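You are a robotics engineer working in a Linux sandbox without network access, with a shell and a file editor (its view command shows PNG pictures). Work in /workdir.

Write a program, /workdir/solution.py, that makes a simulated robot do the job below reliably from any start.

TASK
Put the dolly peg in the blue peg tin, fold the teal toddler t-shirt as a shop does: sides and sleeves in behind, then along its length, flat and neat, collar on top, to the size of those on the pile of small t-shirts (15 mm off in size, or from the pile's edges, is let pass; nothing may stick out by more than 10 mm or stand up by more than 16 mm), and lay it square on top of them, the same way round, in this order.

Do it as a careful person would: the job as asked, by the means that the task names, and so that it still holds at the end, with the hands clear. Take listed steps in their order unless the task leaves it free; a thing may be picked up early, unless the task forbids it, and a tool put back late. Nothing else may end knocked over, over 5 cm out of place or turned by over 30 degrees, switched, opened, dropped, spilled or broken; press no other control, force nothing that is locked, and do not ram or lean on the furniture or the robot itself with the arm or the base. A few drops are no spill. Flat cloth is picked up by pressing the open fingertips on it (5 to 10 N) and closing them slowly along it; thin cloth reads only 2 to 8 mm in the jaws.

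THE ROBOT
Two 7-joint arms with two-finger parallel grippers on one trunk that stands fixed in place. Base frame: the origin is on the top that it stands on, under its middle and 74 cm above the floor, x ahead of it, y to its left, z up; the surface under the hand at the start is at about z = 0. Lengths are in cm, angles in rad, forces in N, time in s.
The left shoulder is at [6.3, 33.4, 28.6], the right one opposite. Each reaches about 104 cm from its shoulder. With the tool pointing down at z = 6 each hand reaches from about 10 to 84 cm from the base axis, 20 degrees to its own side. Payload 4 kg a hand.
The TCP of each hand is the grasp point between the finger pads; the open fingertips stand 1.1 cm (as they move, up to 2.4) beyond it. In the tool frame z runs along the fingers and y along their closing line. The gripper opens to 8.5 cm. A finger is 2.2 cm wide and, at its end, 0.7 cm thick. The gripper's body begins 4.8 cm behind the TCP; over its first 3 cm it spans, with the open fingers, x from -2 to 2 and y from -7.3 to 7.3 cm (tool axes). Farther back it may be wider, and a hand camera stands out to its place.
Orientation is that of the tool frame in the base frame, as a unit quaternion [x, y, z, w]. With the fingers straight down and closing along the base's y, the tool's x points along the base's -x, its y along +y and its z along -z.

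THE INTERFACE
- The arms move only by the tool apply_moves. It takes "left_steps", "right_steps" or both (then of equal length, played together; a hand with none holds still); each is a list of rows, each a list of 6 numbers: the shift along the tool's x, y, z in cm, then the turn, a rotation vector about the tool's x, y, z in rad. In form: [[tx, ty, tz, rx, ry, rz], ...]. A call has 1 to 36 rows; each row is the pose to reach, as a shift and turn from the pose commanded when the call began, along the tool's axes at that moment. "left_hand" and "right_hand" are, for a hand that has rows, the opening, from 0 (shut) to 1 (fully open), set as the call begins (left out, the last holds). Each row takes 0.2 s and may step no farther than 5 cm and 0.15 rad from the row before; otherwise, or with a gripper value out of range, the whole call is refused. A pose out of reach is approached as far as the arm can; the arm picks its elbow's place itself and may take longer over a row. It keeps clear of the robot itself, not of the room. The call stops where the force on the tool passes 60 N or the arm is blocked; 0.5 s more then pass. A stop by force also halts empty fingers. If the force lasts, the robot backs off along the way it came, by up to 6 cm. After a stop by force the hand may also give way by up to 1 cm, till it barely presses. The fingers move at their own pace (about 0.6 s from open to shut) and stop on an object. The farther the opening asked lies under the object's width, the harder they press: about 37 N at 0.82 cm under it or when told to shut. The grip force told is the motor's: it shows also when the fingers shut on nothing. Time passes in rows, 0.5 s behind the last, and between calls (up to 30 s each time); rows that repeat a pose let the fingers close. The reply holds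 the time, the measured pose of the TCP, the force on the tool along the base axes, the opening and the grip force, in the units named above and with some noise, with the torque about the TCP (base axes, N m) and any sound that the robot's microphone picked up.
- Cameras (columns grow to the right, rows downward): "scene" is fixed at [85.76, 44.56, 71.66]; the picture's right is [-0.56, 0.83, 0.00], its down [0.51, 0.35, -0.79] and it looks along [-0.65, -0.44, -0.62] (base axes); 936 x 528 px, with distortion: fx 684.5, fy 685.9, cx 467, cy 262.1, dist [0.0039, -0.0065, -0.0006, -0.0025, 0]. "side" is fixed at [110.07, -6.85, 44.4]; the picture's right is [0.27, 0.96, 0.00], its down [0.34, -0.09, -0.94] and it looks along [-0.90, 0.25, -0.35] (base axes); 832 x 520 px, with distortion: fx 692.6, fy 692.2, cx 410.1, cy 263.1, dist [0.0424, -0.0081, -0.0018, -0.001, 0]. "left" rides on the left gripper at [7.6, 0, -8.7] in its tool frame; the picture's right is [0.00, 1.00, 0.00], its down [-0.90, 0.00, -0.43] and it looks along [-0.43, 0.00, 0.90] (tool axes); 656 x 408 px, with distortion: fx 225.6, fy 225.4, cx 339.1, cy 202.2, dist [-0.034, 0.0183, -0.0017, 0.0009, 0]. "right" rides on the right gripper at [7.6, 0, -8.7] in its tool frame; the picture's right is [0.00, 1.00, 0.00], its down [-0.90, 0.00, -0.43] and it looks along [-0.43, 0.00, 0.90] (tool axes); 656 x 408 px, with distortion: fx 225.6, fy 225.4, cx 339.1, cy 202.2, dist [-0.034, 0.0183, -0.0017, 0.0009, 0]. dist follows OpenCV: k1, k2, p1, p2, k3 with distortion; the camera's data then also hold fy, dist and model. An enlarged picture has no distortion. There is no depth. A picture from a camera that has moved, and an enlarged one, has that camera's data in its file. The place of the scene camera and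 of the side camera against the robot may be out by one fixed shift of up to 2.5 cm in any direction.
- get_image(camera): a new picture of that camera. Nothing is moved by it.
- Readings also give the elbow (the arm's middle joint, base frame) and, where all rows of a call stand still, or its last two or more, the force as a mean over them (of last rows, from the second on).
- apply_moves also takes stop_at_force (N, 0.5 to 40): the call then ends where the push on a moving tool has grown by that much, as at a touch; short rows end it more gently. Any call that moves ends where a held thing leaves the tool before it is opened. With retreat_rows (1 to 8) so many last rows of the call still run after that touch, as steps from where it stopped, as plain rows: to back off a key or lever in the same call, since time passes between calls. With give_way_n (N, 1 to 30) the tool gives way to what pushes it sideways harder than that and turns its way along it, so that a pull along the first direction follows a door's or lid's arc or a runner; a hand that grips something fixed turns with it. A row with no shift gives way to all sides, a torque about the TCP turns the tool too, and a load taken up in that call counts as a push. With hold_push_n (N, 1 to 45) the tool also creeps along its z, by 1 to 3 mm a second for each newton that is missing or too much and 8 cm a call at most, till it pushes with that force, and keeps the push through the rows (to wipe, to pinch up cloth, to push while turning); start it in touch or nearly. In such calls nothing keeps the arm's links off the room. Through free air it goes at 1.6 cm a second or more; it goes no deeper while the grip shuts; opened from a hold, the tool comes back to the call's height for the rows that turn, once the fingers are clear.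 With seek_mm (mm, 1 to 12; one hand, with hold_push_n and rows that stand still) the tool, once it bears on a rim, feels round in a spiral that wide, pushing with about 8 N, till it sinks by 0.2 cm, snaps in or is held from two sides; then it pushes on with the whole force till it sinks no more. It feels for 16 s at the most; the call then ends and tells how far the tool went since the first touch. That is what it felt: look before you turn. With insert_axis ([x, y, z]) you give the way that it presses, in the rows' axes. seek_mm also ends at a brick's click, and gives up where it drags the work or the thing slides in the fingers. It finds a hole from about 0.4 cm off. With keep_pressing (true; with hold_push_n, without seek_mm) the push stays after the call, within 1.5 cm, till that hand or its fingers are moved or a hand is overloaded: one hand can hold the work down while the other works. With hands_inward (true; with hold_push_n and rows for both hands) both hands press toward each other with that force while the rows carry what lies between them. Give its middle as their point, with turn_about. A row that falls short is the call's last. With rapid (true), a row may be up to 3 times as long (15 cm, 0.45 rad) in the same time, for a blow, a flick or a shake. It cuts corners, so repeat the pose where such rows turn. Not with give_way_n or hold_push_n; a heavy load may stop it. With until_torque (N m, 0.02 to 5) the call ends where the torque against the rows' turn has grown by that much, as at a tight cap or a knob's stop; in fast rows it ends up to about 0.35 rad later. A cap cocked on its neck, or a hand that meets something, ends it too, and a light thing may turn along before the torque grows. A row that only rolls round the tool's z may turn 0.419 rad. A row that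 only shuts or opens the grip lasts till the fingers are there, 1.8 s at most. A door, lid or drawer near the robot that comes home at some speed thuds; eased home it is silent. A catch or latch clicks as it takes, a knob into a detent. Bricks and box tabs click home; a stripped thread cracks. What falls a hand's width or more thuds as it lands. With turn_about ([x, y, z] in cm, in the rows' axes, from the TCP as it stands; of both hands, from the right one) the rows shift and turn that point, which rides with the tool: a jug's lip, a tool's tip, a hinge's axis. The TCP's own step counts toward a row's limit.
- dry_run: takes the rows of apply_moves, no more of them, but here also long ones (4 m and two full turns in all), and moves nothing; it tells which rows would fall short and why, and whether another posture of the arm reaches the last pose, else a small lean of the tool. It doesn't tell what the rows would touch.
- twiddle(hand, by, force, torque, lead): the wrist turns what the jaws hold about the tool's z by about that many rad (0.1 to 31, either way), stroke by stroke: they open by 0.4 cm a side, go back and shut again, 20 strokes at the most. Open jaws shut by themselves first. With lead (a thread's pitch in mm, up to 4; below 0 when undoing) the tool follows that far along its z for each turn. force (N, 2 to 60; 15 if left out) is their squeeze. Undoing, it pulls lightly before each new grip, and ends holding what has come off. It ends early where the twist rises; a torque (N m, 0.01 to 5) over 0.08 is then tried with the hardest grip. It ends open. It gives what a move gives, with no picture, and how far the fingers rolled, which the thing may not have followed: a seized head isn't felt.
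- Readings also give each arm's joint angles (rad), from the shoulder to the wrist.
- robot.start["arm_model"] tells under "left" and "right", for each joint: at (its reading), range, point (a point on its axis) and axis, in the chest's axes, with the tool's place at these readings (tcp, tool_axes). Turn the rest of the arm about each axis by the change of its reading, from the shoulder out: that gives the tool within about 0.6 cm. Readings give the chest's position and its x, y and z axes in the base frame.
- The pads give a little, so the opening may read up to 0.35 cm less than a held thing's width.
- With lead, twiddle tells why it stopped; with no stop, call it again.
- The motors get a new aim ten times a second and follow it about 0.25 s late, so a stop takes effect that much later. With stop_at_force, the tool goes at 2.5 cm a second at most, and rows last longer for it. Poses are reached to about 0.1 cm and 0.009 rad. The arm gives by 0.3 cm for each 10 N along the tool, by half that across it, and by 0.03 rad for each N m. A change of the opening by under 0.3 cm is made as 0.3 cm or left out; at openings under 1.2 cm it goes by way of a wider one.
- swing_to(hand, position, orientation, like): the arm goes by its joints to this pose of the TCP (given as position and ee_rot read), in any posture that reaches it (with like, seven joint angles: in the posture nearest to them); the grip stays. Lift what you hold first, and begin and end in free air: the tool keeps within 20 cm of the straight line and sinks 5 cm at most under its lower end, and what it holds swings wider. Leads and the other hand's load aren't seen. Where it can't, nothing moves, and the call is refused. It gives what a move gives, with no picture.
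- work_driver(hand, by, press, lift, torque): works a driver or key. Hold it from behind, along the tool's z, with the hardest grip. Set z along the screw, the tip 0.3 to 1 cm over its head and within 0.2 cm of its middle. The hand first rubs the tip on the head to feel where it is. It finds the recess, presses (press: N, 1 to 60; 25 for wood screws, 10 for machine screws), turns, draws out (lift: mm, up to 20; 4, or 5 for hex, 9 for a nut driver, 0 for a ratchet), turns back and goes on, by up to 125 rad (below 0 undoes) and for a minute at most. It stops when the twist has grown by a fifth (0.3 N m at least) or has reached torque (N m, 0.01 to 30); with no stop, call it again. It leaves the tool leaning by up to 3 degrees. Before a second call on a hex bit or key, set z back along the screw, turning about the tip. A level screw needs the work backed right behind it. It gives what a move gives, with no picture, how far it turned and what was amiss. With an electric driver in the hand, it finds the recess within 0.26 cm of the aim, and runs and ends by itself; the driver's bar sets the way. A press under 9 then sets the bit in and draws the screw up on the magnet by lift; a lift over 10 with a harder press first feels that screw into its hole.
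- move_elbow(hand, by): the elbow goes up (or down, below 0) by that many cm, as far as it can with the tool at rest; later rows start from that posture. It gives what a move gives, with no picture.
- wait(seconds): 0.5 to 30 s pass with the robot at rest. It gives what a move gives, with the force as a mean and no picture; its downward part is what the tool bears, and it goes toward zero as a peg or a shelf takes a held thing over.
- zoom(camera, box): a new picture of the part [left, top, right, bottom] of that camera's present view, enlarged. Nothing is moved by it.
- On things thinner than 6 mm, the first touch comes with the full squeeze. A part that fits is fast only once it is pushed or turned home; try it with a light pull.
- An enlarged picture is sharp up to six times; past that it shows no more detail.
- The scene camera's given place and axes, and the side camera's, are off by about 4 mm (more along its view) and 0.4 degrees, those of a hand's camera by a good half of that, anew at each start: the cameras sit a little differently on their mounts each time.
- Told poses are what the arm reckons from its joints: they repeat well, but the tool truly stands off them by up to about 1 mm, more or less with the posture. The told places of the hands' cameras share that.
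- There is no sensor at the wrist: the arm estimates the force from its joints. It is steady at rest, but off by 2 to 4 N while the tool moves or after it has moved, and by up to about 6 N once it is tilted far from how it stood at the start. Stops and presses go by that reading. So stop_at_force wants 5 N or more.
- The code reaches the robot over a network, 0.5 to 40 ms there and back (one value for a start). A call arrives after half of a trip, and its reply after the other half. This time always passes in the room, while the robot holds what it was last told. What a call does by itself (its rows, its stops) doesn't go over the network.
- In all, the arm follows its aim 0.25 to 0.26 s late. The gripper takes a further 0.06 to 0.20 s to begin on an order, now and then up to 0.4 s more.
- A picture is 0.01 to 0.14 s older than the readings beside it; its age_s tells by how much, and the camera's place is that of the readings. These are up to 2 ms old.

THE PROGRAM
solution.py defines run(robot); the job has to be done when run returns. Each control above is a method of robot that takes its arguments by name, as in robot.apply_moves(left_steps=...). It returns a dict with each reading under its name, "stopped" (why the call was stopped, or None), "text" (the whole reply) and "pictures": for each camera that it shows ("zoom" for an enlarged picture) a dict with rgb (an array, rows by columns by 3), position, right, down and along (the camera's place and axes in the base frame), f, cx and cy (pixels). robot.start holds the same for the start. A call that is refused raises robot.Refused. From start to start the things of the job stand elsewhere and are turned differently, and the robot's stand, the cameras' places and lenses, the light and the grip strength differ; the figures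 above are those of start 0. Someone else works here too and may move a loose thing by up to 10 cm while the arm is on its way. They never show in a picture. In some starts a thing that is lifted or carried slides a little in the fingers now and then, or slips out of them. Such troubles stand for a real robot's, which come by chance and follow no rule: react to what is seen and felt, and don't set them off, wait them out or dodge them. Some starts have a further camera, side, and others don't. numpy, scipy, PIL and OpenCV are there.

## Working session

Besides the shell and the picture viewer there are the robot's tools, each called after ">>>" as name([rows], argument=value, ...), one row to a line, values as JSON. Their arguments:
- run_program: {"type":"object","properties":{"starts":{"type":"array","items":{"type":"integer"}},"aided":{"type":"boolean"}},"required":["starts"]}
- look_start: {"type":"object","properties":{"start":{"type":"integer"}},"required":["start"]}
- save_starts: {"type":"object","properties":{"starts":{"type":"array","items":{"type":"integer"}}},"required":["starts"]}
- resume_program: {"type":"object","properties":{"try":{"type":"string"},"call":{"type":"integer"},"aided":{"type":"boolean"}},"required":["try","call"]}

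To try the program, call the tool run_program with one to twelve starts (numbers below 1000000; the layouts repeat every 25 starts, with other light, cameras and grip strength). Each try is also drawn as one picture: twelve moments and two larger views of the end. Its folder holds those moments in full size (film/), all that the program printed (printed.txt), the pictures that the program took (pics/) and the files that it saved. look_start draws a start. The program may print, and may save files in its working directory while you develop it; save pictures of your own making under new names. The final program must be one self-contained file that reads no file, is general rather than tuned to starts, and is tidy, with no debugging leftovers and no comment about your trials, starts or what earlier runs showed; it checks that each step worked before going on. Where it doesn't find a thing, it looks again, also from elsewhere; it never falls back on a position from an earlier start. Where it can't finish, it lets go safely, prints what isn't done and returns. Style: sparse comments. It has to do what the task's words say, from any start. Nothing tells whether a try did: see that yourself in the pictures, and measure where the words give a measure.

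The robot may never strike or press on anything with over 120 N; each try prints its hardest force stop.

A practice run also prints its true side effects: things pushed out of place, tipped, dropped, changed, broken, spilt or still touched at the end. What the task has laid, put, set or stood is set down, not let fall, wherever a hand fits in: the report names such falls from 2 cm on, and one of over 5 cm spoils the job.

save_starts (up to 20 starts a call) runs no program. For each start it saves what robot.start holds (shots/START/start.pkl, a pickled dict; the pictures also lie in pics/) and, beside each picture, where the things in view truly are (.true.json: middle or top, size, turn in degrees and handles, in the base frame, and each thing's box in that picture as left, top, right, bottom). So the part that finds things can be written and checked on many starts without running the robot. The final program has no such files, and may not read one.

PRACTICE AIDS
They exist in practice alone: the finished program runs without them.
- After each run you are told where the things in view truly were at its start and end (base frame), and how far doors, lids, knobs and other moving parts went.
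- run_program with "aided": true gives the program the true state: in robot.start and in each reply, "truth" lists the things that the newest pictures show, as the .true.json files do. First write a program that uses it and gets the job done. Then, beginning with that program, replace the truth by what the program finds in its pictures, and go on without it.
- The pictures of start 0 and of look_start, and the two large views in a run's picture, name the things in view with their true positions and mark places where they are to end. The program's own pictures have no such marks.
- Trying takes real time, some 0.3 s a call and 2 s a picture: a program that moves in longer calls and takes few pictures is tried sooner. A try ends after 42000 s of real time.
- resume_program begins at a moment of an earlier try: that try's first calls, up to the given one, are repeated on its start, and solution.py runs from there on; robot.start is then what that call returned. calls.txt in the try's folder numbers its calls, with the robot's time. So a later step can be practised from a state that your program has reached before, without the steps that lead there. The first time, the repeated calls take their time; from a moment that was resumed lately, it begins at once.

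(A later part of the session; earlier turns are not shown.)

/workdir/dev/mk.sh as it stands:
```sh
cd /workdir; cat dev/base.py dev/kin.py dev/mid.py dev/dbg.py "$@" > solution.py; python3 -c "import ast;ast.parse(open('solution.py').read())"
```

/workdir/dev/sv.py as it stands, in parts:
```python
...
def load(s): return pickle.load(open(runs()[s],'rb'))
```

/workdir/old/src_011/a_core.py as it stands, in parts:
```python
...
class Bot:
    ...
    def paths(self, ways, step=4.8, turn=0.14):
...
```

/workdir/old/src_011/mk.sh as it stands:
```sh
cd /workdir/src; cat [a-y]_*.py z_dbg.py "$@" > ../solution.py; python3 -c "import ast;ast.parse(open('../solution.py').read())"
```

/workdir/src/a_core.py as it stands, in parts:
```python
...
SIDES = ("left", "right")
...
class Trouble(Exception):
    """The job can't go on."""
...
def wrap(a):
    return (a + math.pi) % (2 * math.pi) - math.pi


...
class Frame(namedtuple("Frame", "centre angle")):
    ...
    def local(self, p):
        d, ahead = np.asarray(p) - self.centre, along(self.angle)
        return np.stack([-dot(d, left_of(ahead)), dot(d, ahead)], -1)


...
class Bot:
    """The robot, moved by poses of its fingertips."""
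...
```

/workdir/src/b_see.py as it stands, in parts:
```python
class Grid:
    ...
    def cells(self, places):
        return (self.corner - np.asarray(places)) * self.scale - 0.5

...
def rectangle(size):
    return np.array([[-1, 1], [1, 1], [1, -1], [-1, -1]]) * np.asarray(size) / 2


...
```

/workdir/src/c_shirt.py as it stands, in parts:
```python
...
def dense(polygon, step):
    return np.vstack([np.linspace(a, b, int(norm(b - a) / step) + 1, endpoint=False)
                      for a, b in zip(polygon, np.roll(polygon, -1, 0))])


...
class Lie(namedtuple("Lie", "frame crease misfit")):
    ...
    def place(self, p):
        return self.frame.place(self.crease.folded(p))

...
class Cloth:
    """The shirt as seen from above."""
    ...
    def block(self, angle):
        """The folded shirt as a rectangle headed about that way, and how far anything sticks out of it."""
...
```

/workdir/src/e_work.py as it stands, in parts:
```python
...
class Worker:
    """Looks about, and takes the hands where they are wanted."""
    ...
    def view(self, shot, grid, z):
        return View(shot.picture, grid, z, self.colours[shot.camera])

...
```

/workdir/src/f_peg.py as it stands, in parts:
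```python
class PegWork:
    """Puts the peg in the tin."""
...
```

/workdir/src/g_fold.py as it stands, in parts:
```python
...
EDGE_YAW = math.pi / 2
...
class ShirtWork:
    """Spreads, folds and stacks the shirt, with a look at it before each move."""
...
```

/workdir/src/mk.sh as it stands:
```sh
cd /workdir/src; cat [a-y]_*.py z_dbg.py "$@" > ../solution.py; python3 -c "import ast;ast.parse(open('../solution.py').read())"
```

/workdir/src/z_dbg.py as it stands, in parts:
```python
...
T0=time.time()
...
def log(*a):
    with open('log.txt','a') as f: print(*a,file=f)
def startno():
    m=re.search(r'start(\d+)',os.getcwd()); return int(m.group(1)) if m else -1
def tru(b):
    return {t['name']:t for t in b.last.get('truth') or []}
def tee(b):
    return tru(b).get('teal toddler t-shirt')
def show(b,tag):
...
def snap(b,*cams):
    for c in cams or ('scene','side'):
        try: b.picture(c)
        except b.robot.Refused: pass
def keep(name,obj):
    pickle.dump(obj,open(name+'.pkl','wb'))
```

```bash
cd /workdir; cat src/e_work.py src/f_peg.py
```

```text
Shot = namedtuple("Shot", "camera picture")
STATIONS = np.array([(38.0, 26.0), (38.0, -26.0), (46.0, 0.0)])
JAWS = 3.0


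def by_side(poses, hands=(0, 1)):
    return {SIDES[i]: poses[:, i] for i in hands}


class Worker:
    """Looks about, and takes the hands where they are wanted."""

    def __init__(self, robot):
        self.bot = Bot(robot)
        self.room = Room([np.zeros(2)] + [arm.base for arm in self.bot.arm.values()])
        self.planner = Planner(self.bot.arm, self.room)
        self.colours, self.eyes = {}, SIDES

    def view(self, shot, grid, z):
        return View(shot.picture, grid, z, self.colours[shot.camera])

    def closeup(self, shot, centre, radius, z):
        picture = self.bot.zoom(shot.camera, shot.picture, centre, radius)
        return self.view(Shot(shot.camera, picture), Grid(centre, radius + 1, 8), z)

    def survey(self):
        """Finds which hand cameras see well, and maps the top with them."""
        self.swing([self.bot.arm[s].eye_pose(over) for s, over in zip(SIDES, STATIONS)])
        shots, washed = [Shot(s, self.bot.picture(s)) for s in SIDES], {}
        for s, picture in shots:
            self.colours[s], washed[s] = table_colour(picture)
        self.eyes = [s for s in SIDES if washed[s] <= max(0.3, min(washed.values()))]
        shots = [shot if shot.camera in self.eyes else self.look(over) for shot, over in zip(shots, STATIONS)]
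        shots.append(self.look(STATIONS[2]))
        self.room.learn([self.view(shot, TABLE, 1.5) for shot in shots[::-1]])
        return shots[::-1]

    def look(self, over, distance=58):
        poses = {s: self.bot.arm[s].eye_pose(over, distance) for s in self.eyes}
        for s in sorted(poses, key=lambda s: abs(norm(over - self.bot.arm[s].base) - 44)):
            goal = self.planner.parked.copy()
            goal[SIDES.index(s)] = poses[s]
            if self.fly(goal, {s: OPEN}):
                return Shot(s, self.bot.picture(s))
        raise Trouble("no camera can be brought over the work")

    def locate(self, name, finder):
        """The tin or the pile, measured from straight above, and the view of it."""
        places = [thing.frame.centre for thing in [getattr(self.room, name)] if thing] + list(STATIONS)
        for _ in range(6):
            if not places:
                break
            over = places.pop(0)
            shot = self.look(over, 48)
            rough = finder(self.view(shot, TABLE, 3.2), self.room.on_top)
            if rough and norm(rough.frame.centre - over) > 7:
                places.insert(0, rough.frame.centre)
            elif rough:
                view = self.closeup(shot, rough.frame.centre, 17, 3.2)
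                if thing := finder(view, self.room.on_top):
                    self.room.follow(view, 0)
                    return thing, view
        raise Trouble(f"the {name} is not found")

    def swing(self, goal):
        waiting = dict(zip(SIDES, goal))
        for s in SIDES * 2:
            if s in waiting and self.bot.swing(s, waiting[s]):
                del waiting[s]
        return not waiting

    def hop(self, goal, grip):
        poses = self.planner.flight(np.array([self.bot.cmd[s] for s in SIDES]), goal)
        return poses is not None and self.bot.can(by_side(poses)) and self.bot.go(by_side(poses), grip=grip)

    def fly(self, goal, grip=None):
        """Takes both hands through the air, by way of their parking places if need be."""
        return self.hop(goal, grip) or self.swing(self.planner.parked) and self.hop(goal, grip)

    def approach(self, routes, opening):
        """Brings the hands over the start of the first route that the arms can follow."""
        for route in routes:
            paths = by_side(route.poses[1:], route.hands)
            if self.fly(route.poses[0], dict.fromkeys(paths, opening)) and self.bot.can(paths):
                return route
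        return None

    def pinch(self, poses):
        poses = {s: raised(q, norm(q[4:])) for s, q in poses.items()}
        if self.bot.go({s: [raised(q, 2)] for s, q in poses.items()}):
            self.bot.go({s: [q] for s, q in poses.items()}, step=0.8)
            self.bot.grip(dict.fromkeys(poses, 0))
        return self.holding(poses)

    def holding(self, sides):
        return all(0.1 < self.bot.width(s) < 2 for s in sides)

    def carry(self, paths):
        """Follows the paths with the cloth. After a slip, what is still held is laid down all the same."""
        if self.bot.go(paths):
            return self.holding(paths)
        key = np.sum([norm(p[:, :3] - self.bot.cmd[s][:3]) for s, p in paths.items()], 0).argmin()
        if not self.bot.go({s: p[key:] for s, p in paths.items()}):
            self.lower(paths)
        return False

    def lower(self, sides):
        drop = min(self.bot.cmd[s][2] for s in sides) - 6
        if drop > 0:
            self.bot.go({s: [raised(self.bot.cmd[s], -drop)] for s in sides}, stop_at_force=15)

    def let_go(self, sides, opening=JAWS, away=None):
        self.bot.grip(dict.fromkeys(sides, opening))
        self.bot.go({s: [away[s] if away else raised(self.bot.cmd[s], 9)] for s in sides}, step=3)

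    def handle(self, routes):
        """Takes the cloth along one of the routes. Gives that route, or None, and whether the cloth came along."""
        route = self.approach(routes, JAWS)
        if not route:
            return None, False
        paths = by_side(route.poses, route.hands)
        done = self.pinch({s: p[1] for s, p in paths.items()}) and self.carry({s: p[2:-1] for s, p in paths.items()})
        self.let_go(paths, away=done and {s: p[-1] for s, p in paths.items()})
        return route, done

    def give_up(self):
        """Sets down whatever is held, and draws the hands back."""
        for s in SIDES:
            if self.bot.width(s) < 2:
                self.lower([s])
            if self.bot.cmd[s][2] < 10:
                self.let_go([s])


class PegWork:
    """Puts the peg in the tin."""

    SURE, HOVER, GRASP_Z = 0.24, 13.0, 0.3

    def __init__(self, worker):
        self.worker, self.bot, self.room = worker, worker.bot, worker.room

    def run(self, shots):
        for _ in range(5):
            self.worker.locate("tin", find_tin)
            peg = self.seek(shots)
            if peg and self.move(peg) and self.in_tin():
                return
            shots = self.worker.survey()
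            if self.in_tin():
                return
        raise Trouble("the peg could not be put in the tin")

    def seek(self, shots):
        """Tries the likeliest places in the wide views from close by."""
        grid = Grid((40, 0), np.array([36, 58]), 4)
        places = grid.all_places()
        within = TABLE.sample(np.minimum(self.room.inside, self.room.to_low), places, -9) > 0.5
        views = [self.worker.view(shot, grid, 1.0) for shot in shots]
        for _ in range(4):
            guess = max((find_peg(view, within) for view in views), key=lambda found: found[1])[0].centre
            peg, contrast = find_peg(self.worker.closeup(self.worker.look(guess, 45), guess, 15, 1.0), True)
            if contrast > self.SURE:
                return peg
            within &= norm(places - guess) > 8
        return None

    def routes(self, peg):
        """From a place along the peg to the tin, with the peg along the tin's length."""
        tin, paths, costs = self.room.tin.frame, [], []
        for offset, half in itertools.product((0.5, -1.5, 2.5), (0, math.pi)):
            start, yaw = peg.place([0, offset]), peg.angle + wrap(tin.angle + half - peg.angle)
            end = tin.centre + along(yaw) * offset
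            keys = [pose(start, z, peg.angle) for z in (self.HOVER, self.GRASP_Z, self.HOVER)]
            keys += [pose((start + end) / 2, 18, (peg.angle + yaw) / 2), pose(end, 18, yaw), pose(end, 5, yaw)]
            paths.append([keys])
            costs.append(0.3 * abs(offset) + 0.3 * abs(yaw - peg.angle) + max(0, 4.5 - TABLE.sample(self.room.to_low, [start], 99)[0]))
        routes = self.worker.planner.routes(np.array(paths), np.array(costs), 12)
        return sorted(routes, key=lambda route: route.cost + 3 * (SIDES[route.hands[0]] not in self.worker.eyes))

    def sight(self, side, centre, z):
        return self.worker.view(Shot(side, self.bot.picture(side)), Grid(centre, 18, 8), z)

    def move(self, peg):
        for _ in range(4):
            route = self.worker.approach(self.routes(peg), 3.4)
            if not route:
                return False
            (side, poses), = by_side(route.poses, route.hands).items()
            if side not in self.worker.eyes:
                break
            before, (peg, contrast) = peg, find_peg(self.sight(side, peg.centre, 1.0), True)
            if contrast < self.SURE:
                return False
            poses[:3, :2] += peg.centre - before.centre
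            if norm(peg.centre - before.centre) < 1.2 and abs(wrap(peg.angle - before.angle)) < 0.2:
                break
        if self.bot.go({side: [raised(poses[1], 5)]}):
            self.bot.go({side: [raised(poses[1], norm(poses[1, 4:]))]}, step=1.5)
            self.bot.grip({side: 0.9})
        carried = self.held(side) and self.bot.go({side: poses[2:5]}) and self.held(side)
        if carried:
            self.set_down(side, poses[5])
        else:
            self.worker.lower([side])
        self.worker.let_go([side], 2.6)
        return carried

    def held(self, side):
        return 1.0 < self.bot.width(side) < 2

    def set_down(self, side, target):
        """Follows the tin if it has been moved, and lowers the peg till it touches the floor."""
        for _ in range(3):
            old = self.room.tin.frame
            self.room.follow(self.sight(side, old.centre, 3.3), 1.5)
            new = self.room.tin.frame
            if new is old:
                break
            target = pose(target[:2] + new.centre - old.centre, 5, target[3] + wrap(2 * (new.angle - old.angle)) / 2, target[4:])
            self.bot.go({side: [raised(target, 13)]})
        if self.bot.go({side: [target, raised(target, -2.5)]}, step=2.5):
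            self.bot.go({side: [raised(target, -4.8)]}, step=0.5, stop_at_force=6)

    def in_tin(self):
        tin, view = self.worker.locate("tin", find_tin)
        inner = view.grid.filled(tin.frame.place(rectangle(tin.size - 1.5)))
        return view.grid.area(view.grid.opened(inner & (view.v < 0.25) & (view.light > 0.4), 0.15)) > 4
```

```bash
cd /workdir; cat src/g_fold.py src/h_run.py src/z_dbg.py
```

```text
INSET, EDGE_INSET, GRIP_X = 1.4, 1.1, 7.0
CORNERS, OUTS = np.array([HEM, CUFF]), np.array([HEM_OUT, CUFF_OUT])
KITE = np.array([(2, 1), (9, -22), (9, -36), (3, -46), (-3, -46), (-9, -36), (-9, -22), (-2, 1)])
BOTH = np.array([-1, 1])
SIDE_LOSS, END_LOSS, STACK_LOSS = 0.5, 1.0, 1.8
EDGE_YAW = math.pi / 2
SLACK = 1.3


def hold_tips(tips):
    return Hold(np.array([tip.point - INSET * tip.out for tip in tips]), np.array([heading(tip.out) for tip in tips]))


def hold_end(points, angle, end):
    """The hold at two points on the rim of the head (1) or foot (-1) of something headed that way."""
    return Hold(points - end * EDGE_INSET * along(angle), angle + EDGE_YAW)


def side_crease(side, offset):
    return Crease(math.pi * (side < 0), offset)


class ShirtWork:
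    """Spreads, folds and stacks the shirt, with a look at it before each move."""

    def __init__(self, worker, shots):
        self.worker, self.room, self.planner = worker, worker.room, worker.planner
        self.catalogue, self.chance = Catalogue(), np.random.default_rng(1)
        seen = [mask for mask in (find_shirt(worker.view(shot, TABLE, 1.0)) for shot in shots) if mask is not None]
        self.place = TABLE.middle(max(seen, key=np.sum)) if seen else STATIONS[2]
        self.pile = worker.locate("pile", find_pile)[0]
        self.width, self.length = self.pile.size + 0.5
        self.stage, self.angle = "heap", 0.0

    def run(self):
        for _ in range(45):
            cloth = self.see()
            block = cloth.block(self.angle)
            if self.stage == "stacked" and self.is_block(block, self.length) and self.is_square(block):
                return
            if self.stage in ("packet", "stacked") and self.is_block(block, self.length):
                self.stack(cloth, block)
            elif self.stage in ("strip", "packet") and self.is_block(block, np.ptp(PATTERN[:, 1])):
                self.fold_length(cloth, block)
            else:
                self.open_or_fold(cloth)
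        raise Trouble("the t-shirt would not lie neatly folded on the pile")

    def see(self):
        places = [self.place] + list(STATIONS)
        for tries in range(7):
            if not places:
                break
            over = places.pop(0)
            shot = self.worker.look(over)
            self.room.follow(self.worker.view(shot, TABLE, 3.2))
            z = {"heap": 1.0, "packet": 1.0, "stacked": Room.LOW + 0.8}.get(self.stage, 0.5)
            mask = find_shirt(self.worker.view(shot, TABLE, z))
            if mask is None:
                continue
            centre, radius = cv2.minEnclosingCircle(TABLE.outline(mask).astype(np.float32))
            self.place = np.array(centre)
            if norm(self.place - over) + radius > 29 and tries < 4:
                places.insert(0, self.place)
                continue
            view = self.worker.closeup(shot, self.place, radius + 3, z)
            if (mask := find_shirt(view)) is not None:
                return Cloth(view, mask)
        raise Trouble("the t-shirt is not found")

    def is_block(self, block, length):
        return max(np.abs(block.size - (self.width, length)).max(), block.ragged) < SLACK

    def is_square(self, block):
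        corners = self.pile.frame.local(block.frame.place(rectangle(block.size)))
        return np.abs(corners - rectangle(self.pile.size + 0.5)).max() < SLACK

    def move(self, stage, keys, costs, frames, middle):
        """Makes one of the moves; frames and middle tell where each would leave the shirt. False if there is no way."""
        route, done = self.worker.handle(self.planner.routes(path(leaving(keys)), costs))
        if done:
            self.stage = stage
            self.angle = float(np.ravel(frames.angle)[route.index])
            self.place = frames.place([middle]).reshape(-1, 2)[route.index]
        return route is not None

    def open_or_fold(self, cloth):
        lie = cloth.lie(self.catalogue)
        if lie.misfit < 1.1 and cloth.area > 620:
            if self.stage in ("side", "strip") and self.is_half_folded(cloth, lie) and self.fold_side(cloth, lie):
                return
            if self.take_side(cloth, lie) or self.take_cuffs(cloth, lie):
                return
        tips = cloth.tips()
        if self.stage == "kite" and tips:
            ends = [max(tips, key=lambda tip: tip.merit + 0.4 * end * dot(tip.point, along(self.angle))) for end in BOTH]
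            span = norm(ends[0].point - ends[1].point)
            if span > 39.5 and self.hang(ends, span - 2 * INSET + 0.5):
                return
            tips = ends[:1] + tips
        else:
            tips.sort(key=lambda tip: self.chance.normal(0, 0.25) - tip.merit)
        if not any(self.take_tip(tip) for tip in tips):
            raise Trouble("no corner of the t-shirt is in reach")

    def take_tip(self, tip):
        """Hangs the shirt from one corner and lays it out, so that its tail is the corner farthest from that."""
        frames, costs = self.planner.placements([(KITE, 1), (rectangle((6, DRAG)) - (0, 46 + DRAG / 2), 0.3)])
        costs += self.planner.least_strain(pinching(Hold(frames.place([(0, 0), (0, -42)]), frames.angle)))
        return self.move("kite", laying(hold_tips([tip]), frames.centre, along(frames.angle), 46), costs, frames, (0, -21))

    def hang(self, tips, span):
        """Hangs the shirt from two far corners and lays it out, which leaves one crease between them."""
        half = span / 2
        outline = np.array([(half + 1, 1), (half, -6), (15, -12), (14, -28), (-14, -28), (-15, -12), (-half, -6), (-half - 1, 1)])
        frames, costs = self.planner.placements([(outline, 1), (rectangle((26, DRAG)) - (0, 28 + DRAG / 2), 0.2)], 5)
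        for side in BOTH:
            later = Hold(frames.place([(side * half, 0), (side * 13, -27)]), frames.angle + [math.pi / 2, side * math.pi / 4])
            costs += self.planner.least_strain(pinching(later)) / 2
        frames, costs = Frame(*(np.r_[a, a] for a in frames)), np.r_[costs, costs]
        order = np.repeat(BOTH, len(costs) // 2)[:, None, None]
        ends = frames.place(order * np.array([(-half, 0), (half, 0)]))
        return self.move("hung", laying(hold_tips(tips), ends, along(frames.angle), 29), costs, frames, (0, -10))

    def corner(self, cloth, lie, point, out):
        place = lie.place(point)
        return cloth.tip(unit(place - lie.place(point - 2 * out)), place, 4)

    def side_tips(self, cloth, lie, side):
        return [self.corner(cloth, lie, point, out) for point, out in zip(CORNERS * (side, 1), OUTS * (side, 1))]

    def take_cuffs(self, cloth, lie):
        if self.stage == "cuffs" or max(lie.covered(CUFF * (side, 1)) for side in BOTH) > 1:
            return False
        return self.hang([self.side_tips(cloth, lie, side)[1] for side in BOTH], 2 * (CUFF[0] - INSET) - 0.5)

    def take_side(self, cloth, lie):
        """Hangs the shirt from a hem corner and a cuff, lays it face down, and folds that side in."""
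        free = [side for side in BOTH if lie.covered(HEM * (side, 1)) < -2 and lie.covered(CUFF * (side, 1)) < 1]
        pairs = [(side, self.side_tips(cloth, lie, side)) for side in free]
        for side, tips in sorted(pairs, key=lambda pair: -sum(tip.merit for tip in pair[1])):
            lead = -side if cloth.print_area > 8 else side
            crease = side_crease(lead, self.width / 2)
            body = np.minimum(PATTERN, (self.width / 2, 99))
            spare = [np.maximum(PATTERN, (self.width / 2, -99)), np.array([(-18, 3), (-23, 4), (-27, 11), (-22, 10)])]
            frames, costs = self.planner.placements([(body * (lead, 1), 1)] + [(o * (lead, 1), 0.15) for o in spare], 6)
            held = (CORNERS - INSET * OUTS) * (lead, 1)
            way = frames.way(lead * unit(left_of(held[:1] - held[1:])))
            keys = laying(hold_tips(tips), frames.place(held) - 0.8 * way, way, 42, 4.0)
            keys = folding(keys, frames.place(crease.mirrored(held) + (lead * SIDE_LOSS, 0)), 1.2)
            if self.move("side", keys, costs + self.foresee(frames, -lead), frames, (-4 * lead, 0)):
                return True
        return False

    def foresee(self, frames, side):
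        """The strain of the moves that are left once the shirt lies half folded in the frames."""
        held = (CORNERS - INSET * OUTS) * (side, 1)
        hold = Hold(frames.place(held), heading(frames.way(OUTS * (side, 1))))
        hem, collar = (frames.place([(-GRIP_X, y), (GRIP_X, y)]) for y in (HEM[1], 18))
        moves = [folding(pinching(hold), frames.place(side_crease(side, self.width / 2).mirrored(held)), 1.2)[1::3],
                 folding(pinching(hold_end(hem, frames.angle, -1)), collar, 2.0)[1::3],
                 self.onto_pile(hold_end(collar, frames.angle, 1), 17, self.length, True)[1::2]]
        return sum(self.planner.least_strain(keys) for keys in moves)

    def is_half_folded(self, cloth, lie):
        return (lie.misfit < 0.5 and cloth.print_area < 8 and abs(math.sin(lie.crease.angle)) < 0.08
                and abs(lie.crease.offset - self.width / 2) < 1.6)

    def fold_side(self, cloth, lie):
        side = -int(np.sign(math.cos(lie.crease.angle)))
        hold = hold_tips(self.side_tips(cloth, lie, side))
        crease = Crease(lie.crease.angle + math.pi, self.width - lie.crease.offset + SIDE_LOSS / 2)
        ends = lie.frame.place(crease.mirrored(lie.frame.local(hold.points)))
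        return self.move("strip", folding(pinching(hold), ends, 1.4), 0.0, lie.frame, (0, 0))

    def fold_length(self, cloth, block):
        """Folds the hem up to the shoulders."""
        frame = block.frame
        hold = hold_end(np.array([cloth.rim(frame, side * GRIP_X, -1) for side in BOTH]), frame.angle, -1)
        crease = Crease(math.pi / 2, block.size[1] / 2 - self.length - END_LOSS / 2)
        ends = frame.place(crease.mirrored(frame.local(hold.points)))
        if not self.move("packet", folding(pinching(hold), ends, 2.0), 0.0, frame, (0, self.length / 2)):
            self.stage = "heap"

    def onto_pile(self, hold, depth, length, turn_over):
        """The keys for a packet that reaches depth beyond the hold."""
        across = GRIP_X * (-BOTH if turn_over else BOTH)
        ends = self.pile.frame.place(np.c_[across, np.full(2, depth - length / 2 - STACK_LOSS)])
        return stacking(hold, ends, along(self.pile.frame.angle), depth - STACK_LOSS, Room.LOW)

    def stack(self, cloth, block):
        if self.stage == "packet":
            self.pile = self.worker.locate("pile", find_pile)[0]
        frame = block.frame
        rims = np.array([cloth.rim(frame, side * GRIP_X, 1) for side in BOTH])
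        level = frame.local(rims)[:, 1].min()
        hold = hold_end(frame.place(np.c_[GRIP_X * BOTH, [level, level]]), frame.angle, 1)
        keys = self.onto_pile(hold, level - EDGE_INSET + block.size[1] / 2, block.size[1], cloth.print_area < 8)
        if not self.move("stacked", keys, 0.0, self.pile.frame, (0, 0)):
            raise Trouble("there is no way to carry the folded t-shirt to the pile")


def run(robot):
    worker = Worker(robot)
    undone = ["the peg is not in the tin", "the t-shirt is not neatly folded on the pile"]
    try:
        shots = worker.survey()
        PegWork(worker).run(shots)
        del undone[0]
        ShirtWork(worker, shots).run()
        print("The peg is in the tin and the t-shirt lies folded on the pile.")
    except (Trouble, robot.Refused) as trouble:
        worker.give_up()
        print(f"Not finished ({trouble}): {'; '.join(undone)}.")
import time,os,re,pickle
T0=time.time()
def dev_model():
    return pickle.load(open('/workdir/shots/0/start.pkl','rb'))
def log(*a):
    with open('log.txt','a') as f: print(*a,file=f)
def startno():
    m=re.search(r'start(\d+)',os.getcwd()); return int(m.group(1)) if m else -1
def tru(b):
    return {t['name']:t for t in b.last.get('truth') or []}
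def tee(b):
    return tru(b).get('teal toddler t-shirt')
def show(b,tag):
    L=b.last; t=tee(b)
    s=f"[{time.time()-T0:5.0f}r {L['time']:5.1f}s] {tag} {'STOP ' if L['stopped'] else ''}"
    for h in SIDES:
        s+=f" | {h[0]} {[round(v,1) for v in L[h+'_position']]} w{L[h+'_width']} g{L[h+'_gripper_force']} F{L[h+'_ft_force']}"
    if t: s+=f"\n        tee {t['own_corners']} neck {t['neck']} top {t['top_z']} open {t['lies_open']}".replace(', ',',')
    extra=[l for l in L['text'].split('\n') if not re.match(r'(time|left_|right_|chest|left joints|right joints)',l)]
    extra=[l[:200] for l in extra if 'as much as was asked' not in l]
    if extra: s+='\n        '+' / '.join(extra)
    log(s)
def snap(b,*cams):
    for c in cams or ('scene','side'):
        try: b.picture(c)
        except b.robot.Refused: pass
def keep(name,obj):
    pickle.dump(obj,open(name+'.pkl','wb'))
```

```bash
cd /workdir; cat src/e8.py; cat dev/tops.py; cat dev/mock.py; cat dev/mockall.sh; ls runs | tail -20; ls old/src_011
```

```text
def run(robot):
    b=Bot(robot); rng=np.random.default_rng(startno()); out=[]
    home={s:pose((40,28*SIGN[s]),25,b.arm[s].inward(np.array([40,28*SIGN[s]]))) for s in SIDES}
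    for s in SIDES: b.swing(s,home[s]); log(b.last[s+'_joint angles'],b.last[s+'_elbow'],b.arm[s].joints(b.cmd[s])[0])
    t0=time.time()
    while time.time()-t0<100:
        mode=rng.integers(3); q={}
        if mode==0:
            c=np.array([rng.uniform(15,55),rng.uniform(-30,30)]); h=rng.uniform(-20,200)*math.pi/180; L=rng.uniform(11,30); z=rng.choice([0.1,5,22]); sp=rng.choice([0,.15,.3]); pit=rng.choice([0,0,.5,-.5,.9,-.9])
            for s in SIDES:
                w=along(h)*SIGN[s]; p=c+w*L/2; i=b.arm[s].inward(p); y=i+wrap(heading(w)-i)
                q[s]=b.arm[s].eased(pose(p,z,y,-w*sp+pit*left_of(along(h))))
        elif mode==1:
            s=SIDES[rng.integers(2)]; p=b.arm[s].base+rng.uniform(6,22)*along(-SIGN[s]*rng.uniform(-.3,1.5)); i=b.arm[s].inward(p)
            q[s]=b.arm[s].eased(pose(p,rng.choice([0.1,10,22]),i+rng.uniform(-2.8,2.8),rng.uniform(-.5,.5,2)))
            o=OTHER[s]; q[o]=pose((40,45*SIGN[o]),30,home[o][3])
        else:
            s=SIDES[rng.integers(2)]; p=rng.uniform(6,20)*along(rng.uniform(-1.8,1.8)); i=b.arm[s].inward(p)
            q[s]=b.arm[s].eased(pose(p,rng.choice([0.1,10,40]),i+rng.uniform(-3,3)))
            o=OTHER[s]; q[o]=pose((40,45*SIGN[o]),30,home[o][3])
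        if min(b.arm[s].joints(q[s])[2] for s in SIDES)<0: continue
        paths={s:np.vstack([b.arm[s].eased(np.linspace(b.cmd[s],raised(q[s],5),5)[1:]),q[s]]) for s in SIDES}
        ok=b.can(paths); out.append((mode,paths,ok,b.verdict))
    keep('out',out); print(len(out))
    for tgt in ((25,-5),(50,20),(20,15),(40,-28)):
        p=np.array(tgt,float); q=b.arm['right'].eased(pose(p,10,b.arm['right'].inward(p)+1,(0.3,0.3)))
        ok=b.go({'right':[q],'left':[pose((40,48),30,home['left'][3])]}); log(ok,b.last['right_joint angles'],b.last['right_elbow'],b.arm['right'].joints(q)[0].round(1),b.arm['right'].twist(q).round(2),(b.measured('right')-q).round(2))
import sys,glob,cv2,numpy as np,re
run=sys.argv[1]; lo,hi=int(sys.argv[2]),int(sys.argv[3]); w=int(sys.argv[4]) if len(sys.argv)>4 else 260
dirs=sorted(glob.glob(f'/workdir/runs/{run}_start*'),key=lambda d:int(d.split('start')[1]))
if len(sys.argv)>5: dirs=[d for d in dirs if d.split('start')[1] in sys.argv[5].split(',')]
rows=[]
for d in dirs:
    fs={int(re.search(r'top(\d+)',f).group(1)):f for f in glob.glob(d+'/top*.jpg')}; r=[]
    for i in range(lo,hi+1):
        j=i if i>0 else max(fs,default=0)+i
        im=cv2.resize(cv2.imread(fs[j]),(w,w),interpolation=cv2.INTER_AREA) if j in fs else np.zeros((w,w,3),np.uint8)
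        if j in fs:
            t=d.split('start')[1]+' '+fs[j].split('/top')[1][:-4]
            cv2.putText(im,t,(3,w-6),0,.45,(0,0,0),3); cv2.putText(im,t,(3,w-6),0,.45,(0,255,255),1)
        r.append(im)
    rows.append(np.hstack(r))
k=max(1,2000//rows[0].shape[1])
while len(rows)%k: rows.append(rows[0]*0)
cv2.imwrite('/workdir/v/s.jpg',np.vstack([np.hstack(rows[i:i+k]) for i in range(0,len(rows),k)]),[1,88])
import sys,os,pickle,time; sys.path.insert(0,'/workdir'); sys.path.insert(0,'/workdir/dev')
import numpy as np,cv2,math,glob
from scipy.spatial.transform import Rotation as Rot
exec(''.join(open(f).read() for f in sorted(glob.glob('/workdir/src/[a-y]_*.py'))))
ROOMS=pickle.load(open('/workdir/dev/rooms.pkl','rb'))
TEAL=(115,170,175)
KINDS=[f'arm{i}' for i in range(5,18)]+[f'body{i}' for i in range(7,18)]+[f'own{i}' for i in range(10,18)]+[f'room{i}' for i in range(10,18)]+['reach','twist']
def kind(j): return 'cross' if j==0 else 'LR'[(j-1)//42]+':'+KINDS[(j-1)%42]
def layers(frame,crease):
    p=dense(PATTERN,0.5); b=crease.beyond(p)[:,None]; n=along(crease.angle); on=p-b*n
    out=[]
    for m,q in ((b[:,0]<0,p),(b[:,0]>0,crease.mirrored(p))):
        if m.any():
            k=int(np.argmax(m&~np.roll(m,1))); out.append(frame.place(np.roll(q,-k,0)[np.roll(m,-k)]))
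    return out
class Mock:
    class Refused(Exception): pass
    def __init__(s,n):
        s.start=pickle.load(open(f'/workdir/shots/{n}/start.pkl','rb')); s.room=ROOMS[n]; T=s.room['truth']
        s.st=dict(s.start); s.st['text']=''; s.st['stopped']=None; s.ncall=0; s.worst=0; s.worker=None
        F=lambda t,a=0:Frame(xy(T[t]['centre']),math.radians(T[t]['yaw']+a))
        s.tin,s.pile,s.peg=F('blue peg tin'),F('folded red t-shirt',90),F('dolly peg'); s.cloth=[s.room['heap']]; s.cz=0.5; s.print=None; s.pegz=1; s.q={}
        s.pegheld=None
    def rep(s,**k): s.ncall+=1; return dict(s.st,**k)
    def setp(s,h,p,r,q7=None):
        s.st[h+'_position']=[float(v) for v in p]; s.st[h+'_ee_rot']=list(r.as_quat())
        if q7 is not None: s.st[h+'_joint angles']=[0]*6+[q7]
        b=s.worker.bot; keep=b.last; b.last=s.st; q=b.measured(h); b.last=keep
        s.st[h+'_joint angles']=[0]*6+[SIGN[h]*float(b.arm[h].twist(q))]; s.q[h]=q
    def swing_to(s,hand,position,orientation,like):
        s.setp(hand,np.array(position),Rot.from_quat(orientation),like[6]); s.st['time']+=6; return s.rep()
    def apply_moves(s,**k):
        hs=[h for h in SIDES if h+'_steps' in k]; n=len(k[hs[0]+'_steps']); assert 1<=n<=36 and all(len(k[h+'_steps'])==n for h in hs)
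        assert all(h in hs for h in SIDES if h+'_hand' in k)
        base={h:(np.array(s.st[h+'_position']),Rot.from_quat(s.st[h+'_ee_rot'])) for h in hs}
        for h in hs:
            if h+'_hand' in k:
                w=k[h+'_hand']*8.5; s.st[h+'_width']=max(.3,w)
                if abs(w-0.9)<.01: s.st[h+'_width']=1.3; s.pegheld=h; print('   peg off',(s.peg.local(s.q[h][:2])).round(2))
                elif s.pegheld==h: s.pegheld=None; s.peg=Frame(s.q[h][:2],s.q[h][3]); print('   peg in tin at',s.tin.local(s.peg.centre).round(1),round(wrap(s.peg.angle-s.tin.angle),2))
        P=[]
        for i in range(n):
            for h in hs:
                r=np.array(k[h+'_steps'][i]); prev=np.array(k[h+'_steps'][i-1]) if i else np.zeros(6)
                a=(Rot.from_rotvec(prev[3:]).inv()*Rot.from_rotvec(r[3:])).magnitude()
                assert np.linalg.norm(r[:3]-prev[:3])<=5 and a<=.15,(prev,r,a)
                s.setp(h,base[h][0]+base[h][1].apply(r[:3]),base[h][1]*Rot.from_rotvec(r[3:]))
            P.append([s.q[h] for h in SIDES])
        f=s.worker.planner.faults(np.array(P))
        if f.max()>3 and s.st['time']>0 and not (s.worker.room.tin and min(norm(q[:2]-s.tin.centre) for q in P[-1])<4):
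            i,j=np.unravel_index(f.argmax(),f.shape); print('   FAULT',round(f.max(),1),kind(j),np.round(P[i],1).tolist())
        s.st['time']=round(s.st['time']+.2*n+.5,2); return s.rep()
    def dry_run(s,**k): return s.rep(text='every row is in reach')
    def cam(s,h):
        p,r=np.array(s.st[h+'_position']),Rot.from_quat(s.st[h+'_ee_rot'])
        return dict(position=p+r.apply([7.6,0,-8.7]),right=r.apply([0,1,0]),down=r.apply(unit([-.9,0,-.43])),along=r.apply(unit([-.43,0,.9])),f=225.6,cx=339.1,cy=202.2)
    def polys(s):
        yield s.room['top'],0,(200,158,104)
        for o in s.room['others']: yield o,1,(40,40,40)
        yield s.tin.place(rectangle((8,15))),3.2,(60,85,150)
        yield s.pile.place([(-8.6,-9.5),(8.6,-9.5),(8.6,7.5),(4.8,9.5),(-4.8,9.5),(-8.6,7.5)]),3.2,(190,90,80)
        if not s.pegheld:
            if norm(s.peg.centre-s.tin.centre)>4: yield s.peg.place(rectangle((2.6,10.2))),1,(140,110,73)
            yield s.peg.place(rectangle((1.4,9))),1,(235,190,125); yield s.peg.place([(-.17,-4.5),(.17,-4.5),(.17,1),(-.17,1)]),1,(90,70,46)
        for c in s.cloth: yield c,s.cz,TEAL
        if s.print is not None: yield s.print,s.cz,(240,240,235)
    def draw(s,pic):
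        im=np.zeros((408,656,3),np.uint8); im[:]=(150,75,40)
        for poly,z,col in s.polys():
            poly=dense(np.asarray(poly),2.0); uv=project(pic,np.c_[poly,np.full(len(poly),z)]); uv=uv[np.isfinite(uv).all(1)]
            if len(uv)>2: cv2.fillPoly(im,[np.clip(uv*8,-3e4,3e4).astype(np.int32)],col,cv2.LINE_AA,3)
        pic['rgb']=im; return pic
    def get_image(s,camera): return s.rep(pictures={camera:s.draw(s.cam(camera))})
    def zoom(s,camera,box):
        p=s.cam(camera); k=min(656/(box[2]-box[0]),408/(box[3]-box[1]))
        p.update(f=p['f']*k,cx=328+(p['cx']-(box[0]+box[2])/2)*k,cy=204+(p['cy']-(box[1]+box[3])/2)*k)
        return s.rep(pictures={'zoom':s.draw(p)})
def trial(n,seed=0,peg=True):
    M=Mock(n); rng=np.random.default_rng(seed); W=Worker(M); M.worker=W; ims=[]; t0=time.time()
    for h in SIDES: M.q[h]=W.bot.cmd[h]
    handle=W.handle; got={}
    def h2(routes):
        r=handle(routes); got['r']=r[0]; return r
    W.handle=h2
    class SW(ShirtWork):
        hung=0
        def move(self,stage,keys,costs,frames,middle):
            self.planner.tried.clear(); t=time.time(); ok=super().move(stage,keys,costs,frames,middle); r=got['r']
            if not ok:
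                print(f'  {stage}: NO ROUTE'); self.fails=getattr(self,'fails',0)+1
                for f,p in sorted(self.planner.tried,key=lambda t:t[0].max())[:2]:
                    i,j=np.unravel_index(f.argmax(),f.shape); print('      best',round(f.max(),1),kind(j),'key',i,'of',len(p),np.round(p[i],1).tolist())
                if self.fails>2: raise Trouble('stuck')
                return ok
            f=Frame(np.reshape(frames.centre,(-1,2))[r.index],self.angle); M.print=None; M.cz=.5; w=self.width/2
            c0=np.broadcast_to(costs,np.size(frames.angle))[r.index]
            print(f'  {stage:7s} cost {c0:5.1f}+{r.cost-c0:4.1f} at {f.centre.round()} {math.degrees(f.angle):4.0f} hands {r.hands} pinch lean {norm(r.poses[1,r.hands,4:]).round(2)} max lean {norm(r.poses[:,r.hands,4:]).max(0).round(2)} end {norm(r.poses[-2,r.hands,4:]).round(2)} {time.time()-t:.1f}s')
            if stage=='kite': M.cloth=[f.place([(0,1),(8,-24),(7,-35),(0,-44),(-7,-35),(-9,-22)])]
            if stage in('hung','cuffs'):
                self.hung+=1
                if self.hung==1 and seed%2:
                    k=rng.choice([-1,1]); a,b=CUFF*(k,1),HEM*(-k,1); nrm=unit(left_of(b-a))*rng.choice([-1,1]); cr=Crease(heading(nrm),a@nrm)
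                    g=Frame(0,f.angle+math.pi/2-heading(nrm)); M.cloth=layers(Frame(f.centre-g.way((a+b)/2),g.angle),cr)
                else: M.cloth=layers(Frame(f.place([0,-9.7]),f.angle),Crease(math.pi/2,9.7))
            if stage=='side':
                M.cloth=layers(f,side_crease(-np.sign(middle[0]),w))
            if stage=='strip': M.cloth=[f.place(np.clip(PATTERN,(-w,-99),(w,99)))]
            if stage=='packet':
                g=Frame(f.place([0,38.3/2-19.8]),f.angle); M.cloth=[g.place(np.clip(PATTERN,(-w,19.8-self.length),(w,99)))]; M.cz=1
            if stage=='stacked':
                g=Frame(f.place([0,self.length/2-19.8]),f.angle); M.cloth=[g.place(np.clip(PATTERN,(-w,19.8-self.length),(w,99)))]; M.cz=5.1; M.print=g.place(rectangle((10,7))+(0,4))
            im=np.zeros(TABLE.shape+(3,),np.uint8)
            for poly,z,col in M.polys(): im[TABLE.filled(poly)]=col[::-1]
            im[self.room.to_posts<0]=255
            for h,col in zip(r.hands,[[(0,255,255),(255,0,255)][h] for h in r.hands]):
                cv2.polylines(im,[TABLE.cells(r.poses[:,h,:2])[:,::-1].astype(np.int32)],False,col,1)
            im=im[10:,40:240].copy(); cv2.putText(im,f'{n} {stage} {r.cost:.0f}',(2,14),0,.5,(255,255,255),1); ims.append(im)
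            if len(ims)>9: raise Trouble('too many')
            return ok
    try:
        shots=W.survey()
        if peg: PegWork(W).run(shots)
        else: M.peg=M.tin
        SW(W,shots).run(); res='done'
    except Trouble as e: res=f'TROUBLE {e}'
    print(n,res,'calls',M.ncall,'sim',round(M.st['time']),'cpu',round(time.time()-t0),flush=True)
    return ims
if __name__=='__main__':
    L=[int(a) for a in sys.argv[2].split(',')] if len(sys.argv)>2 and sys.argv[2]!='all' else list(ROOMS)
    for n in L:
        print('layout',n); ims=trial(n,n,'nopeg' not in sys.argv); ims=(ims+[np.zeros((170,200,3),np.uint8)]*8)[:8]
        cv2.imwrite(f'/workdir/v/m{n}.png',np.hstack(ims))
cd /workdir; export OMP_NUM_THREADS=1 OPENBLAS_NUM_THREADS=1
python3 dev/mock.py x ${1:-0,1,2,3,4,5,6,7,8,9,10,11} $3 > /tmp/ma.txt 2>&1 &
python3 dev/mock.py x ${2:-12,13,14,15,16,17,19,20,21,22,23,24} $3 > /tmp/mb.txt 2>&1; wait
010_start120
010_start121
010_start122
010_start123
010_start124
011_start102
011_start127
011_start152
011_start177
011_start2
011_start202
011_start227
011_start252
011_start27
011_start277
011_start52
011_start77
012_start27
013_start1
013_start3
a_core.py
b_see.py
c_tmp.py
e6.py
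e7.py
mk.sh
z_dbg.py
```

```bash
cd /workdir; cat > src/e9.py <<'EOF'
VARIANTS={}
LIMIT=(11,5400)
def fm(a,n=1): return np.round(np.asarray(a,float),n).tolist()
def instrument():
    G=globals(); G.update(VARIANTS.get(startno(),{})); log('variant',VARIANTS.get(startno()))
    S={'top':0,'ops':0}
    go,swing,can=Bot.go,Bot.swing,Bot.can
    def go2(self,paths,*a,**k):
        ok=go(self,paths,*a,**k)
        if not ok: show(self,'   GO CUT')
        return ok
    def swing2(self,s,q):
        ok=swing(self,s,q)
        if not ok or self.last['time']>25: log('   swing',s,fm(q),ok)
        return ok
    def can2(self,paths):
        ok=can(self,paths)
        if not ok: log('   CANNOT',self.verdict[:400].replace('\n',' / '),{s:fm(p[-1]) for s,p in paths.items()})
        return ok
    Bot.go,Bot.swing,Bot.can=go2,swing2,can2
    pinch,carry,let_go,handle=Worker.pinch,Worker.carry,Worker.let_go,Worker.handle
    def pinch2(self,poses):
        ok=pinch(self,poses); show(self.bot,f' pinch {ok} '+str({s:fm(q,2) for s,q in poses.items()}))
        log('        joints',[self.bot.last[s+'_joint angles'] for s in SIDES]); return ok
    def carry2(self,paths):
        if S.get('stage') in ('stacked','side'):
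            n=len(next(iter(paths.values()))); k=n-(2 if S['stage']=='stacked' else 6)
            if S['stage']=='stacked':
                self.bot.go({s:p[:n-4] for s,p in paths.items()}); snap(self.bot); paths={s:p[n-4:] for s,p in paths.items()}
        ok=carry(self,paths); snap(self.bot); show(self.bot,f' carry {ok} '+str({s:fm(p[-1],2) for s,p in paths.items()})); return ok
    Worker.pinch,Worker.carry=pinch2,carry2
    see,move,lie=ShirtWork.see,ShirtWork.move,Cloth.lie
    def lie2(self,c):
        if not hasattr(self,'_lie'): self._lie=lie(self,c)
        return self._lie
    Cloth.lie=lie2
    def see2(self):
        c=see(self); S['top']+=1; b=c.block(self.angle); g=c.grid; im=np.clip(c.view.rgb,0,255).astype(np.uint8)[...,::-1].copy()
        show(self.worker.bot,f'SEE {S["top"]} {self.stage}')
        msg=f'        area {c.area:.0f} print {c.print_area:.0f} block {fm(b.frame.centre)} {math.degrees(b.frame.angle):.1f} size {fm(b.size)} ragged {b.ragged:.1f}'
        t=tee(self.worker.bot)
        if t: msg+=f' | true centre {t.get("centre")} size {t.get("size")} yaw {t.get("yaw")}'
        px=lambda p:np.round(g.cells(p)[...,::-1]).astype(np.int32)
        raw=im.copy()
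        if self.stage not in('packet','stacked'):
            l=c.lie(self.catalogue); msg+=f'\n        lie {fm(l.frame.centre)} {math.degrees(l.frame.angle):.0f} crease {math.degrees(wrap(l.crease.angle)):.1f} {l.crease.offset:.1f} misfit {l.misfit:.2f}'
            if l.misfit<1.5:
                for p in px(l.place(dense(PATTERN,1.0))): cv2.circle(im,tuple(map(int,p)),1,(0,0,255),-1)
        if self.stage=='stacked':
            msg+=f'\n        corners vs pile {fm(self.pile.frame.local(b.frame.place(rectangle(b.size)))-rectangle(self.pile.size+0.5))}'
            cv2.polylines(im,[px(self.pile.frame.place(rectangle(self.pile.size)))],True,(0,255,255),1)
        log(msg)
        cv2.imwrite(f'top{S["top"]}_{self.stage}.jpg',im,[1,92])
        keep(f'view{S["top"]}',dict(rgb=raw,corner=g.corner,scale=g.scale,mask=np.packbits(c.mask),shape=g.shape,truth=self.worker.bot.last.get('truth'),colours=self.worker.colours,stage=self.stage,angle=self.angle))
        return c
    def move2(self,stage,keys,costs,frames,middle):
        if S['ops']>=LIMIT[0] or time.time()-T0>LIMIT[1]: raise Trouble('dev limit')
        S['stage']=stage; self.planner.tried.clear(); t=time.time()
        log(f'MOVE {stage}'); ok=move(self,stage,keys,costs,frames,middle); S['ops']+=ok
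        if not ok: log('   NO ROUTE',sorted(round(float(f.max()),1) for f,_ in self.planner.tried)[:4])
        else: log(f'   -> {self.stage} angle {math.degrees(self.angle):.0f} place {fm(self.place)} took {time.time()-t:.0f}r')
        return ok
    ShirtWork.see,ShirtWork.move=see2,move2
    pmove,pin,loc=PegWork.move,PegWork.in_tin,Worker.locate
    def pmove2(self,peg):
        log('peg seen',fm(peg.centre),round(math.degrees(peg.angle)),'true',tru(self.bot).get('dolly peg')); ok=pmove(self,peg); show(self.bot,f'peg move {ok}'); return ok
    def pin2(self):
        ok=pin(self); log('in tin',ok); return ok
    def loc2(self,name,finder):
        r=loc(self,name,finder); t=tru(self.bot).get({'tin':'blue peg tin','pile':'folded red t-shirt'}[name]) or {}
        log(f'{name} {fm(r[0].frame.centre,2)} {math.degrees(r[0].frame.angle):.1f} {fm(r[0].size)} true {t.get("centre")} {t.get("yaw")} {t.get("size")}'); return r
    PegWork.move,PegWork.in_tin,Worker.locate=pmove2,pin2,loc2
run0=run
def run(robot):
    instrument()
    try: run0(robot)
    except Exception:
        import traceback; log(traceback.format_exc()); print('CRASH')
    log('end',round(time.time()-T0))
EOF
cat > src/v1.txt <<'EOF'
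SLACK=3.5
def is_half_folded(self,cloth,lie): return lie.misfit<0.8 and cloth.print_area<8 and abs(math.sin(lie.crease.angle))<0.2 and abs(lie.crease.offset-self.width/2)<3
ShirtWork.is_half_folded=is_half_folded
_L=[302,309,312,322,324,313,308,323,314,316,303,300]
for i,n in enumerate(_L):
    VARIANTS[n]=dict(EDGE_YAW=[math.pi/2,0][i%2],PITCH=[0.3,0.55,0.85][i//2%3],ARCH=[0.45,0.8][i//6],STACK_PITCH=[0.85,0.6,0.3][(i//2+i//6)%3])
EOF
sh src/mk.sh e9.py v1.txt; grep -n "cuffs\"" src/g_fold.py; python3 - <<'EOF'
import pickle
s=pickle.load(open('/workdir/shots/2/start.pkl','rb')); print(s.keys())
import json,glob
print(open(glob.glob('/workdir/shots/2/pics/*scene*.true.json')[0]).read()[:2500])
EOF
```

```text
135:        if self.stage == "cuffs" or max(lie.covered(CUFF * (side, 1)) for side in BOTH) > 1:
dict_keys(['stopped', 'text', 'time', 'left_position', 'left_ee_rot', 'left_ft_force', 'left_moment', 'left_width', 'left_gripper_force', 'left_joint angles', 'left_elbow', 'right_position', 'right_ee_rot', 'right_ft_force', 'right_moment', 'right_width', 'right_gripper_force', 'right_joint angles', 'right_elbow', 'chest position', 'chest axes', 'pictures', 'arm_model'])
{"time_s": 0.0, "things": [{"name": "dolly peg", "centre": [44.8, -16.9, 0.8], "size": [9.0, 1.4, 1.5], "yaw": -115.0, "tilt": 0, "foot_top_z": [0.0, 1.5], "box": [385, 343, 447, 361]}, {"name": "peg tin", "top": [59.0, -24.9, 0.4], "size": [14.4, 7.4], "yaw": -72.0}, {"name": "teal toddler t-shirt", "centre": [37.8, -0.4, 2.3], "corners": [[36.7, 11.7, 0.5], [26.4, -5.3, 1.4], [40.7, -11.4, 2.3], [47.8, -3.8, 0.3]], "top_z": 6.0, "own_corners": [[28.7, -0.1, 0.2], [34.0, -7.5, 1.5], [41.0, -10.3, 1.1], [36.9, 10.3, 0.1]], "lies_open": 0.24, "neck": [47.4, -6.3, 1.5], "box": [446, 255, 571, 350]}, {"name":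 "blue peg tin", "centre": [59.0, -24.9, 1.8], "size": [15.0, 8.0, 3.5], "yaw": -72.0, "tilt": 0, "foot_top_z": [0.0, 3.5], "box": [309, 386, 446, 501]}, {"name": "folded red t-shirt", "centre": [21.6, -17.6, 3.0], "size": [18.0, 19.9, 2.0], "yaw": -91.0, "tilt": 0, "foot_top_z": [2.0, 4.1], "box": [328, 218, 438, 291]}, {"name": "folded cream t-shirt", "centre": [22.2, -18.3, 1.0], "size": [18.0, 19.9, 2.0], "yaw": -93.0, "tilt": 0, "foot_top_z": [-0.2, 2.2], "box": [328, 239, 435, 303]}, {"name": "green tape gun", "centre": [37.9, 44.2, 2.9], "size": [30.7, 12.5, 5.8], "yaw": 5.0, "tilt": 0, "foot_top_z": [0.0, 5.8], "handles": [[28.7, 41.7, 2.9]], "box": [672, 195, 798, 313]}]}
```

```bash
cd /workdir; sed -i 's/if self.stage == "cuffs" or max(lie.covered/if max(lie.covered/' src/g_fold.py; sh src/mk.sh e9.py v1.txt; python3 -c "
import solution; print(solution.VARIANTS)"
```

```text
{302: {'EDGE_YAW': 1.5707963267948966, 'PITCH': 0.3, 'ARCH': 0.45, 'STACK_PITCH': 0.85}, 309: {'EDGE_YAW': 0, 'PITCH': 0.3, 'ARCH': 0.45, 'STACK_PITCH': 0.85}, 312: {'EDGE_YAW': 1.5707963267948966, 'PITCH': 0.55, 'ARCH': 0.45, 'STACK_PITCH': 0.6}, 322: {'EDGE_YAW': 0, 'PITCH': 0.55, 'ARCH': 0.45, 'STACK_PITCH': 0.6}, 324: {'EDGE_YAW': 1.5707963267948966, 'PITCH': 0.85, 'ARCH': 0.45, 'STACK_PITCH': 0.3}, 313: {'EDGE_YAW': 0, 'PITCH': 0.85, 'ARCH': 0.45, 'STACK_PITCH': 0.3}, 308: {'EDGE_YAW': 1.5707963267948966, 'PITCH': 0.3, 'ARCH': 0.8, 'STACK_PITCH': 0.6}, 323: {'EDGE_YAW': 0, 'PITCH': 0.3, 'ARCH': 0.8, 'STACK_PITCH': 0.6}, 314: {'EDGE_YAW': 1.5707963267948966, 'PITCH': 0.55, 'ARCH': 0.8, 'STACK_PITCH': 0.3}, 316: {'EDGE_YAW': 0, 'PITCH': 0.55, 'ARCH': 0.8, 'STACK_PITCH': 0.3}, 303: {'EDGE_YAW': 1.5707963267948966, 'PITCH': 0.85, 'ARCH': 0.8, 'STACK_PITCH': 0.85}, 300: {'EDGE_YAW': 0,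 'PITCH': 0.85, 'ARCH': 0.8, 'STACK_PITCH': 0.85}}
```

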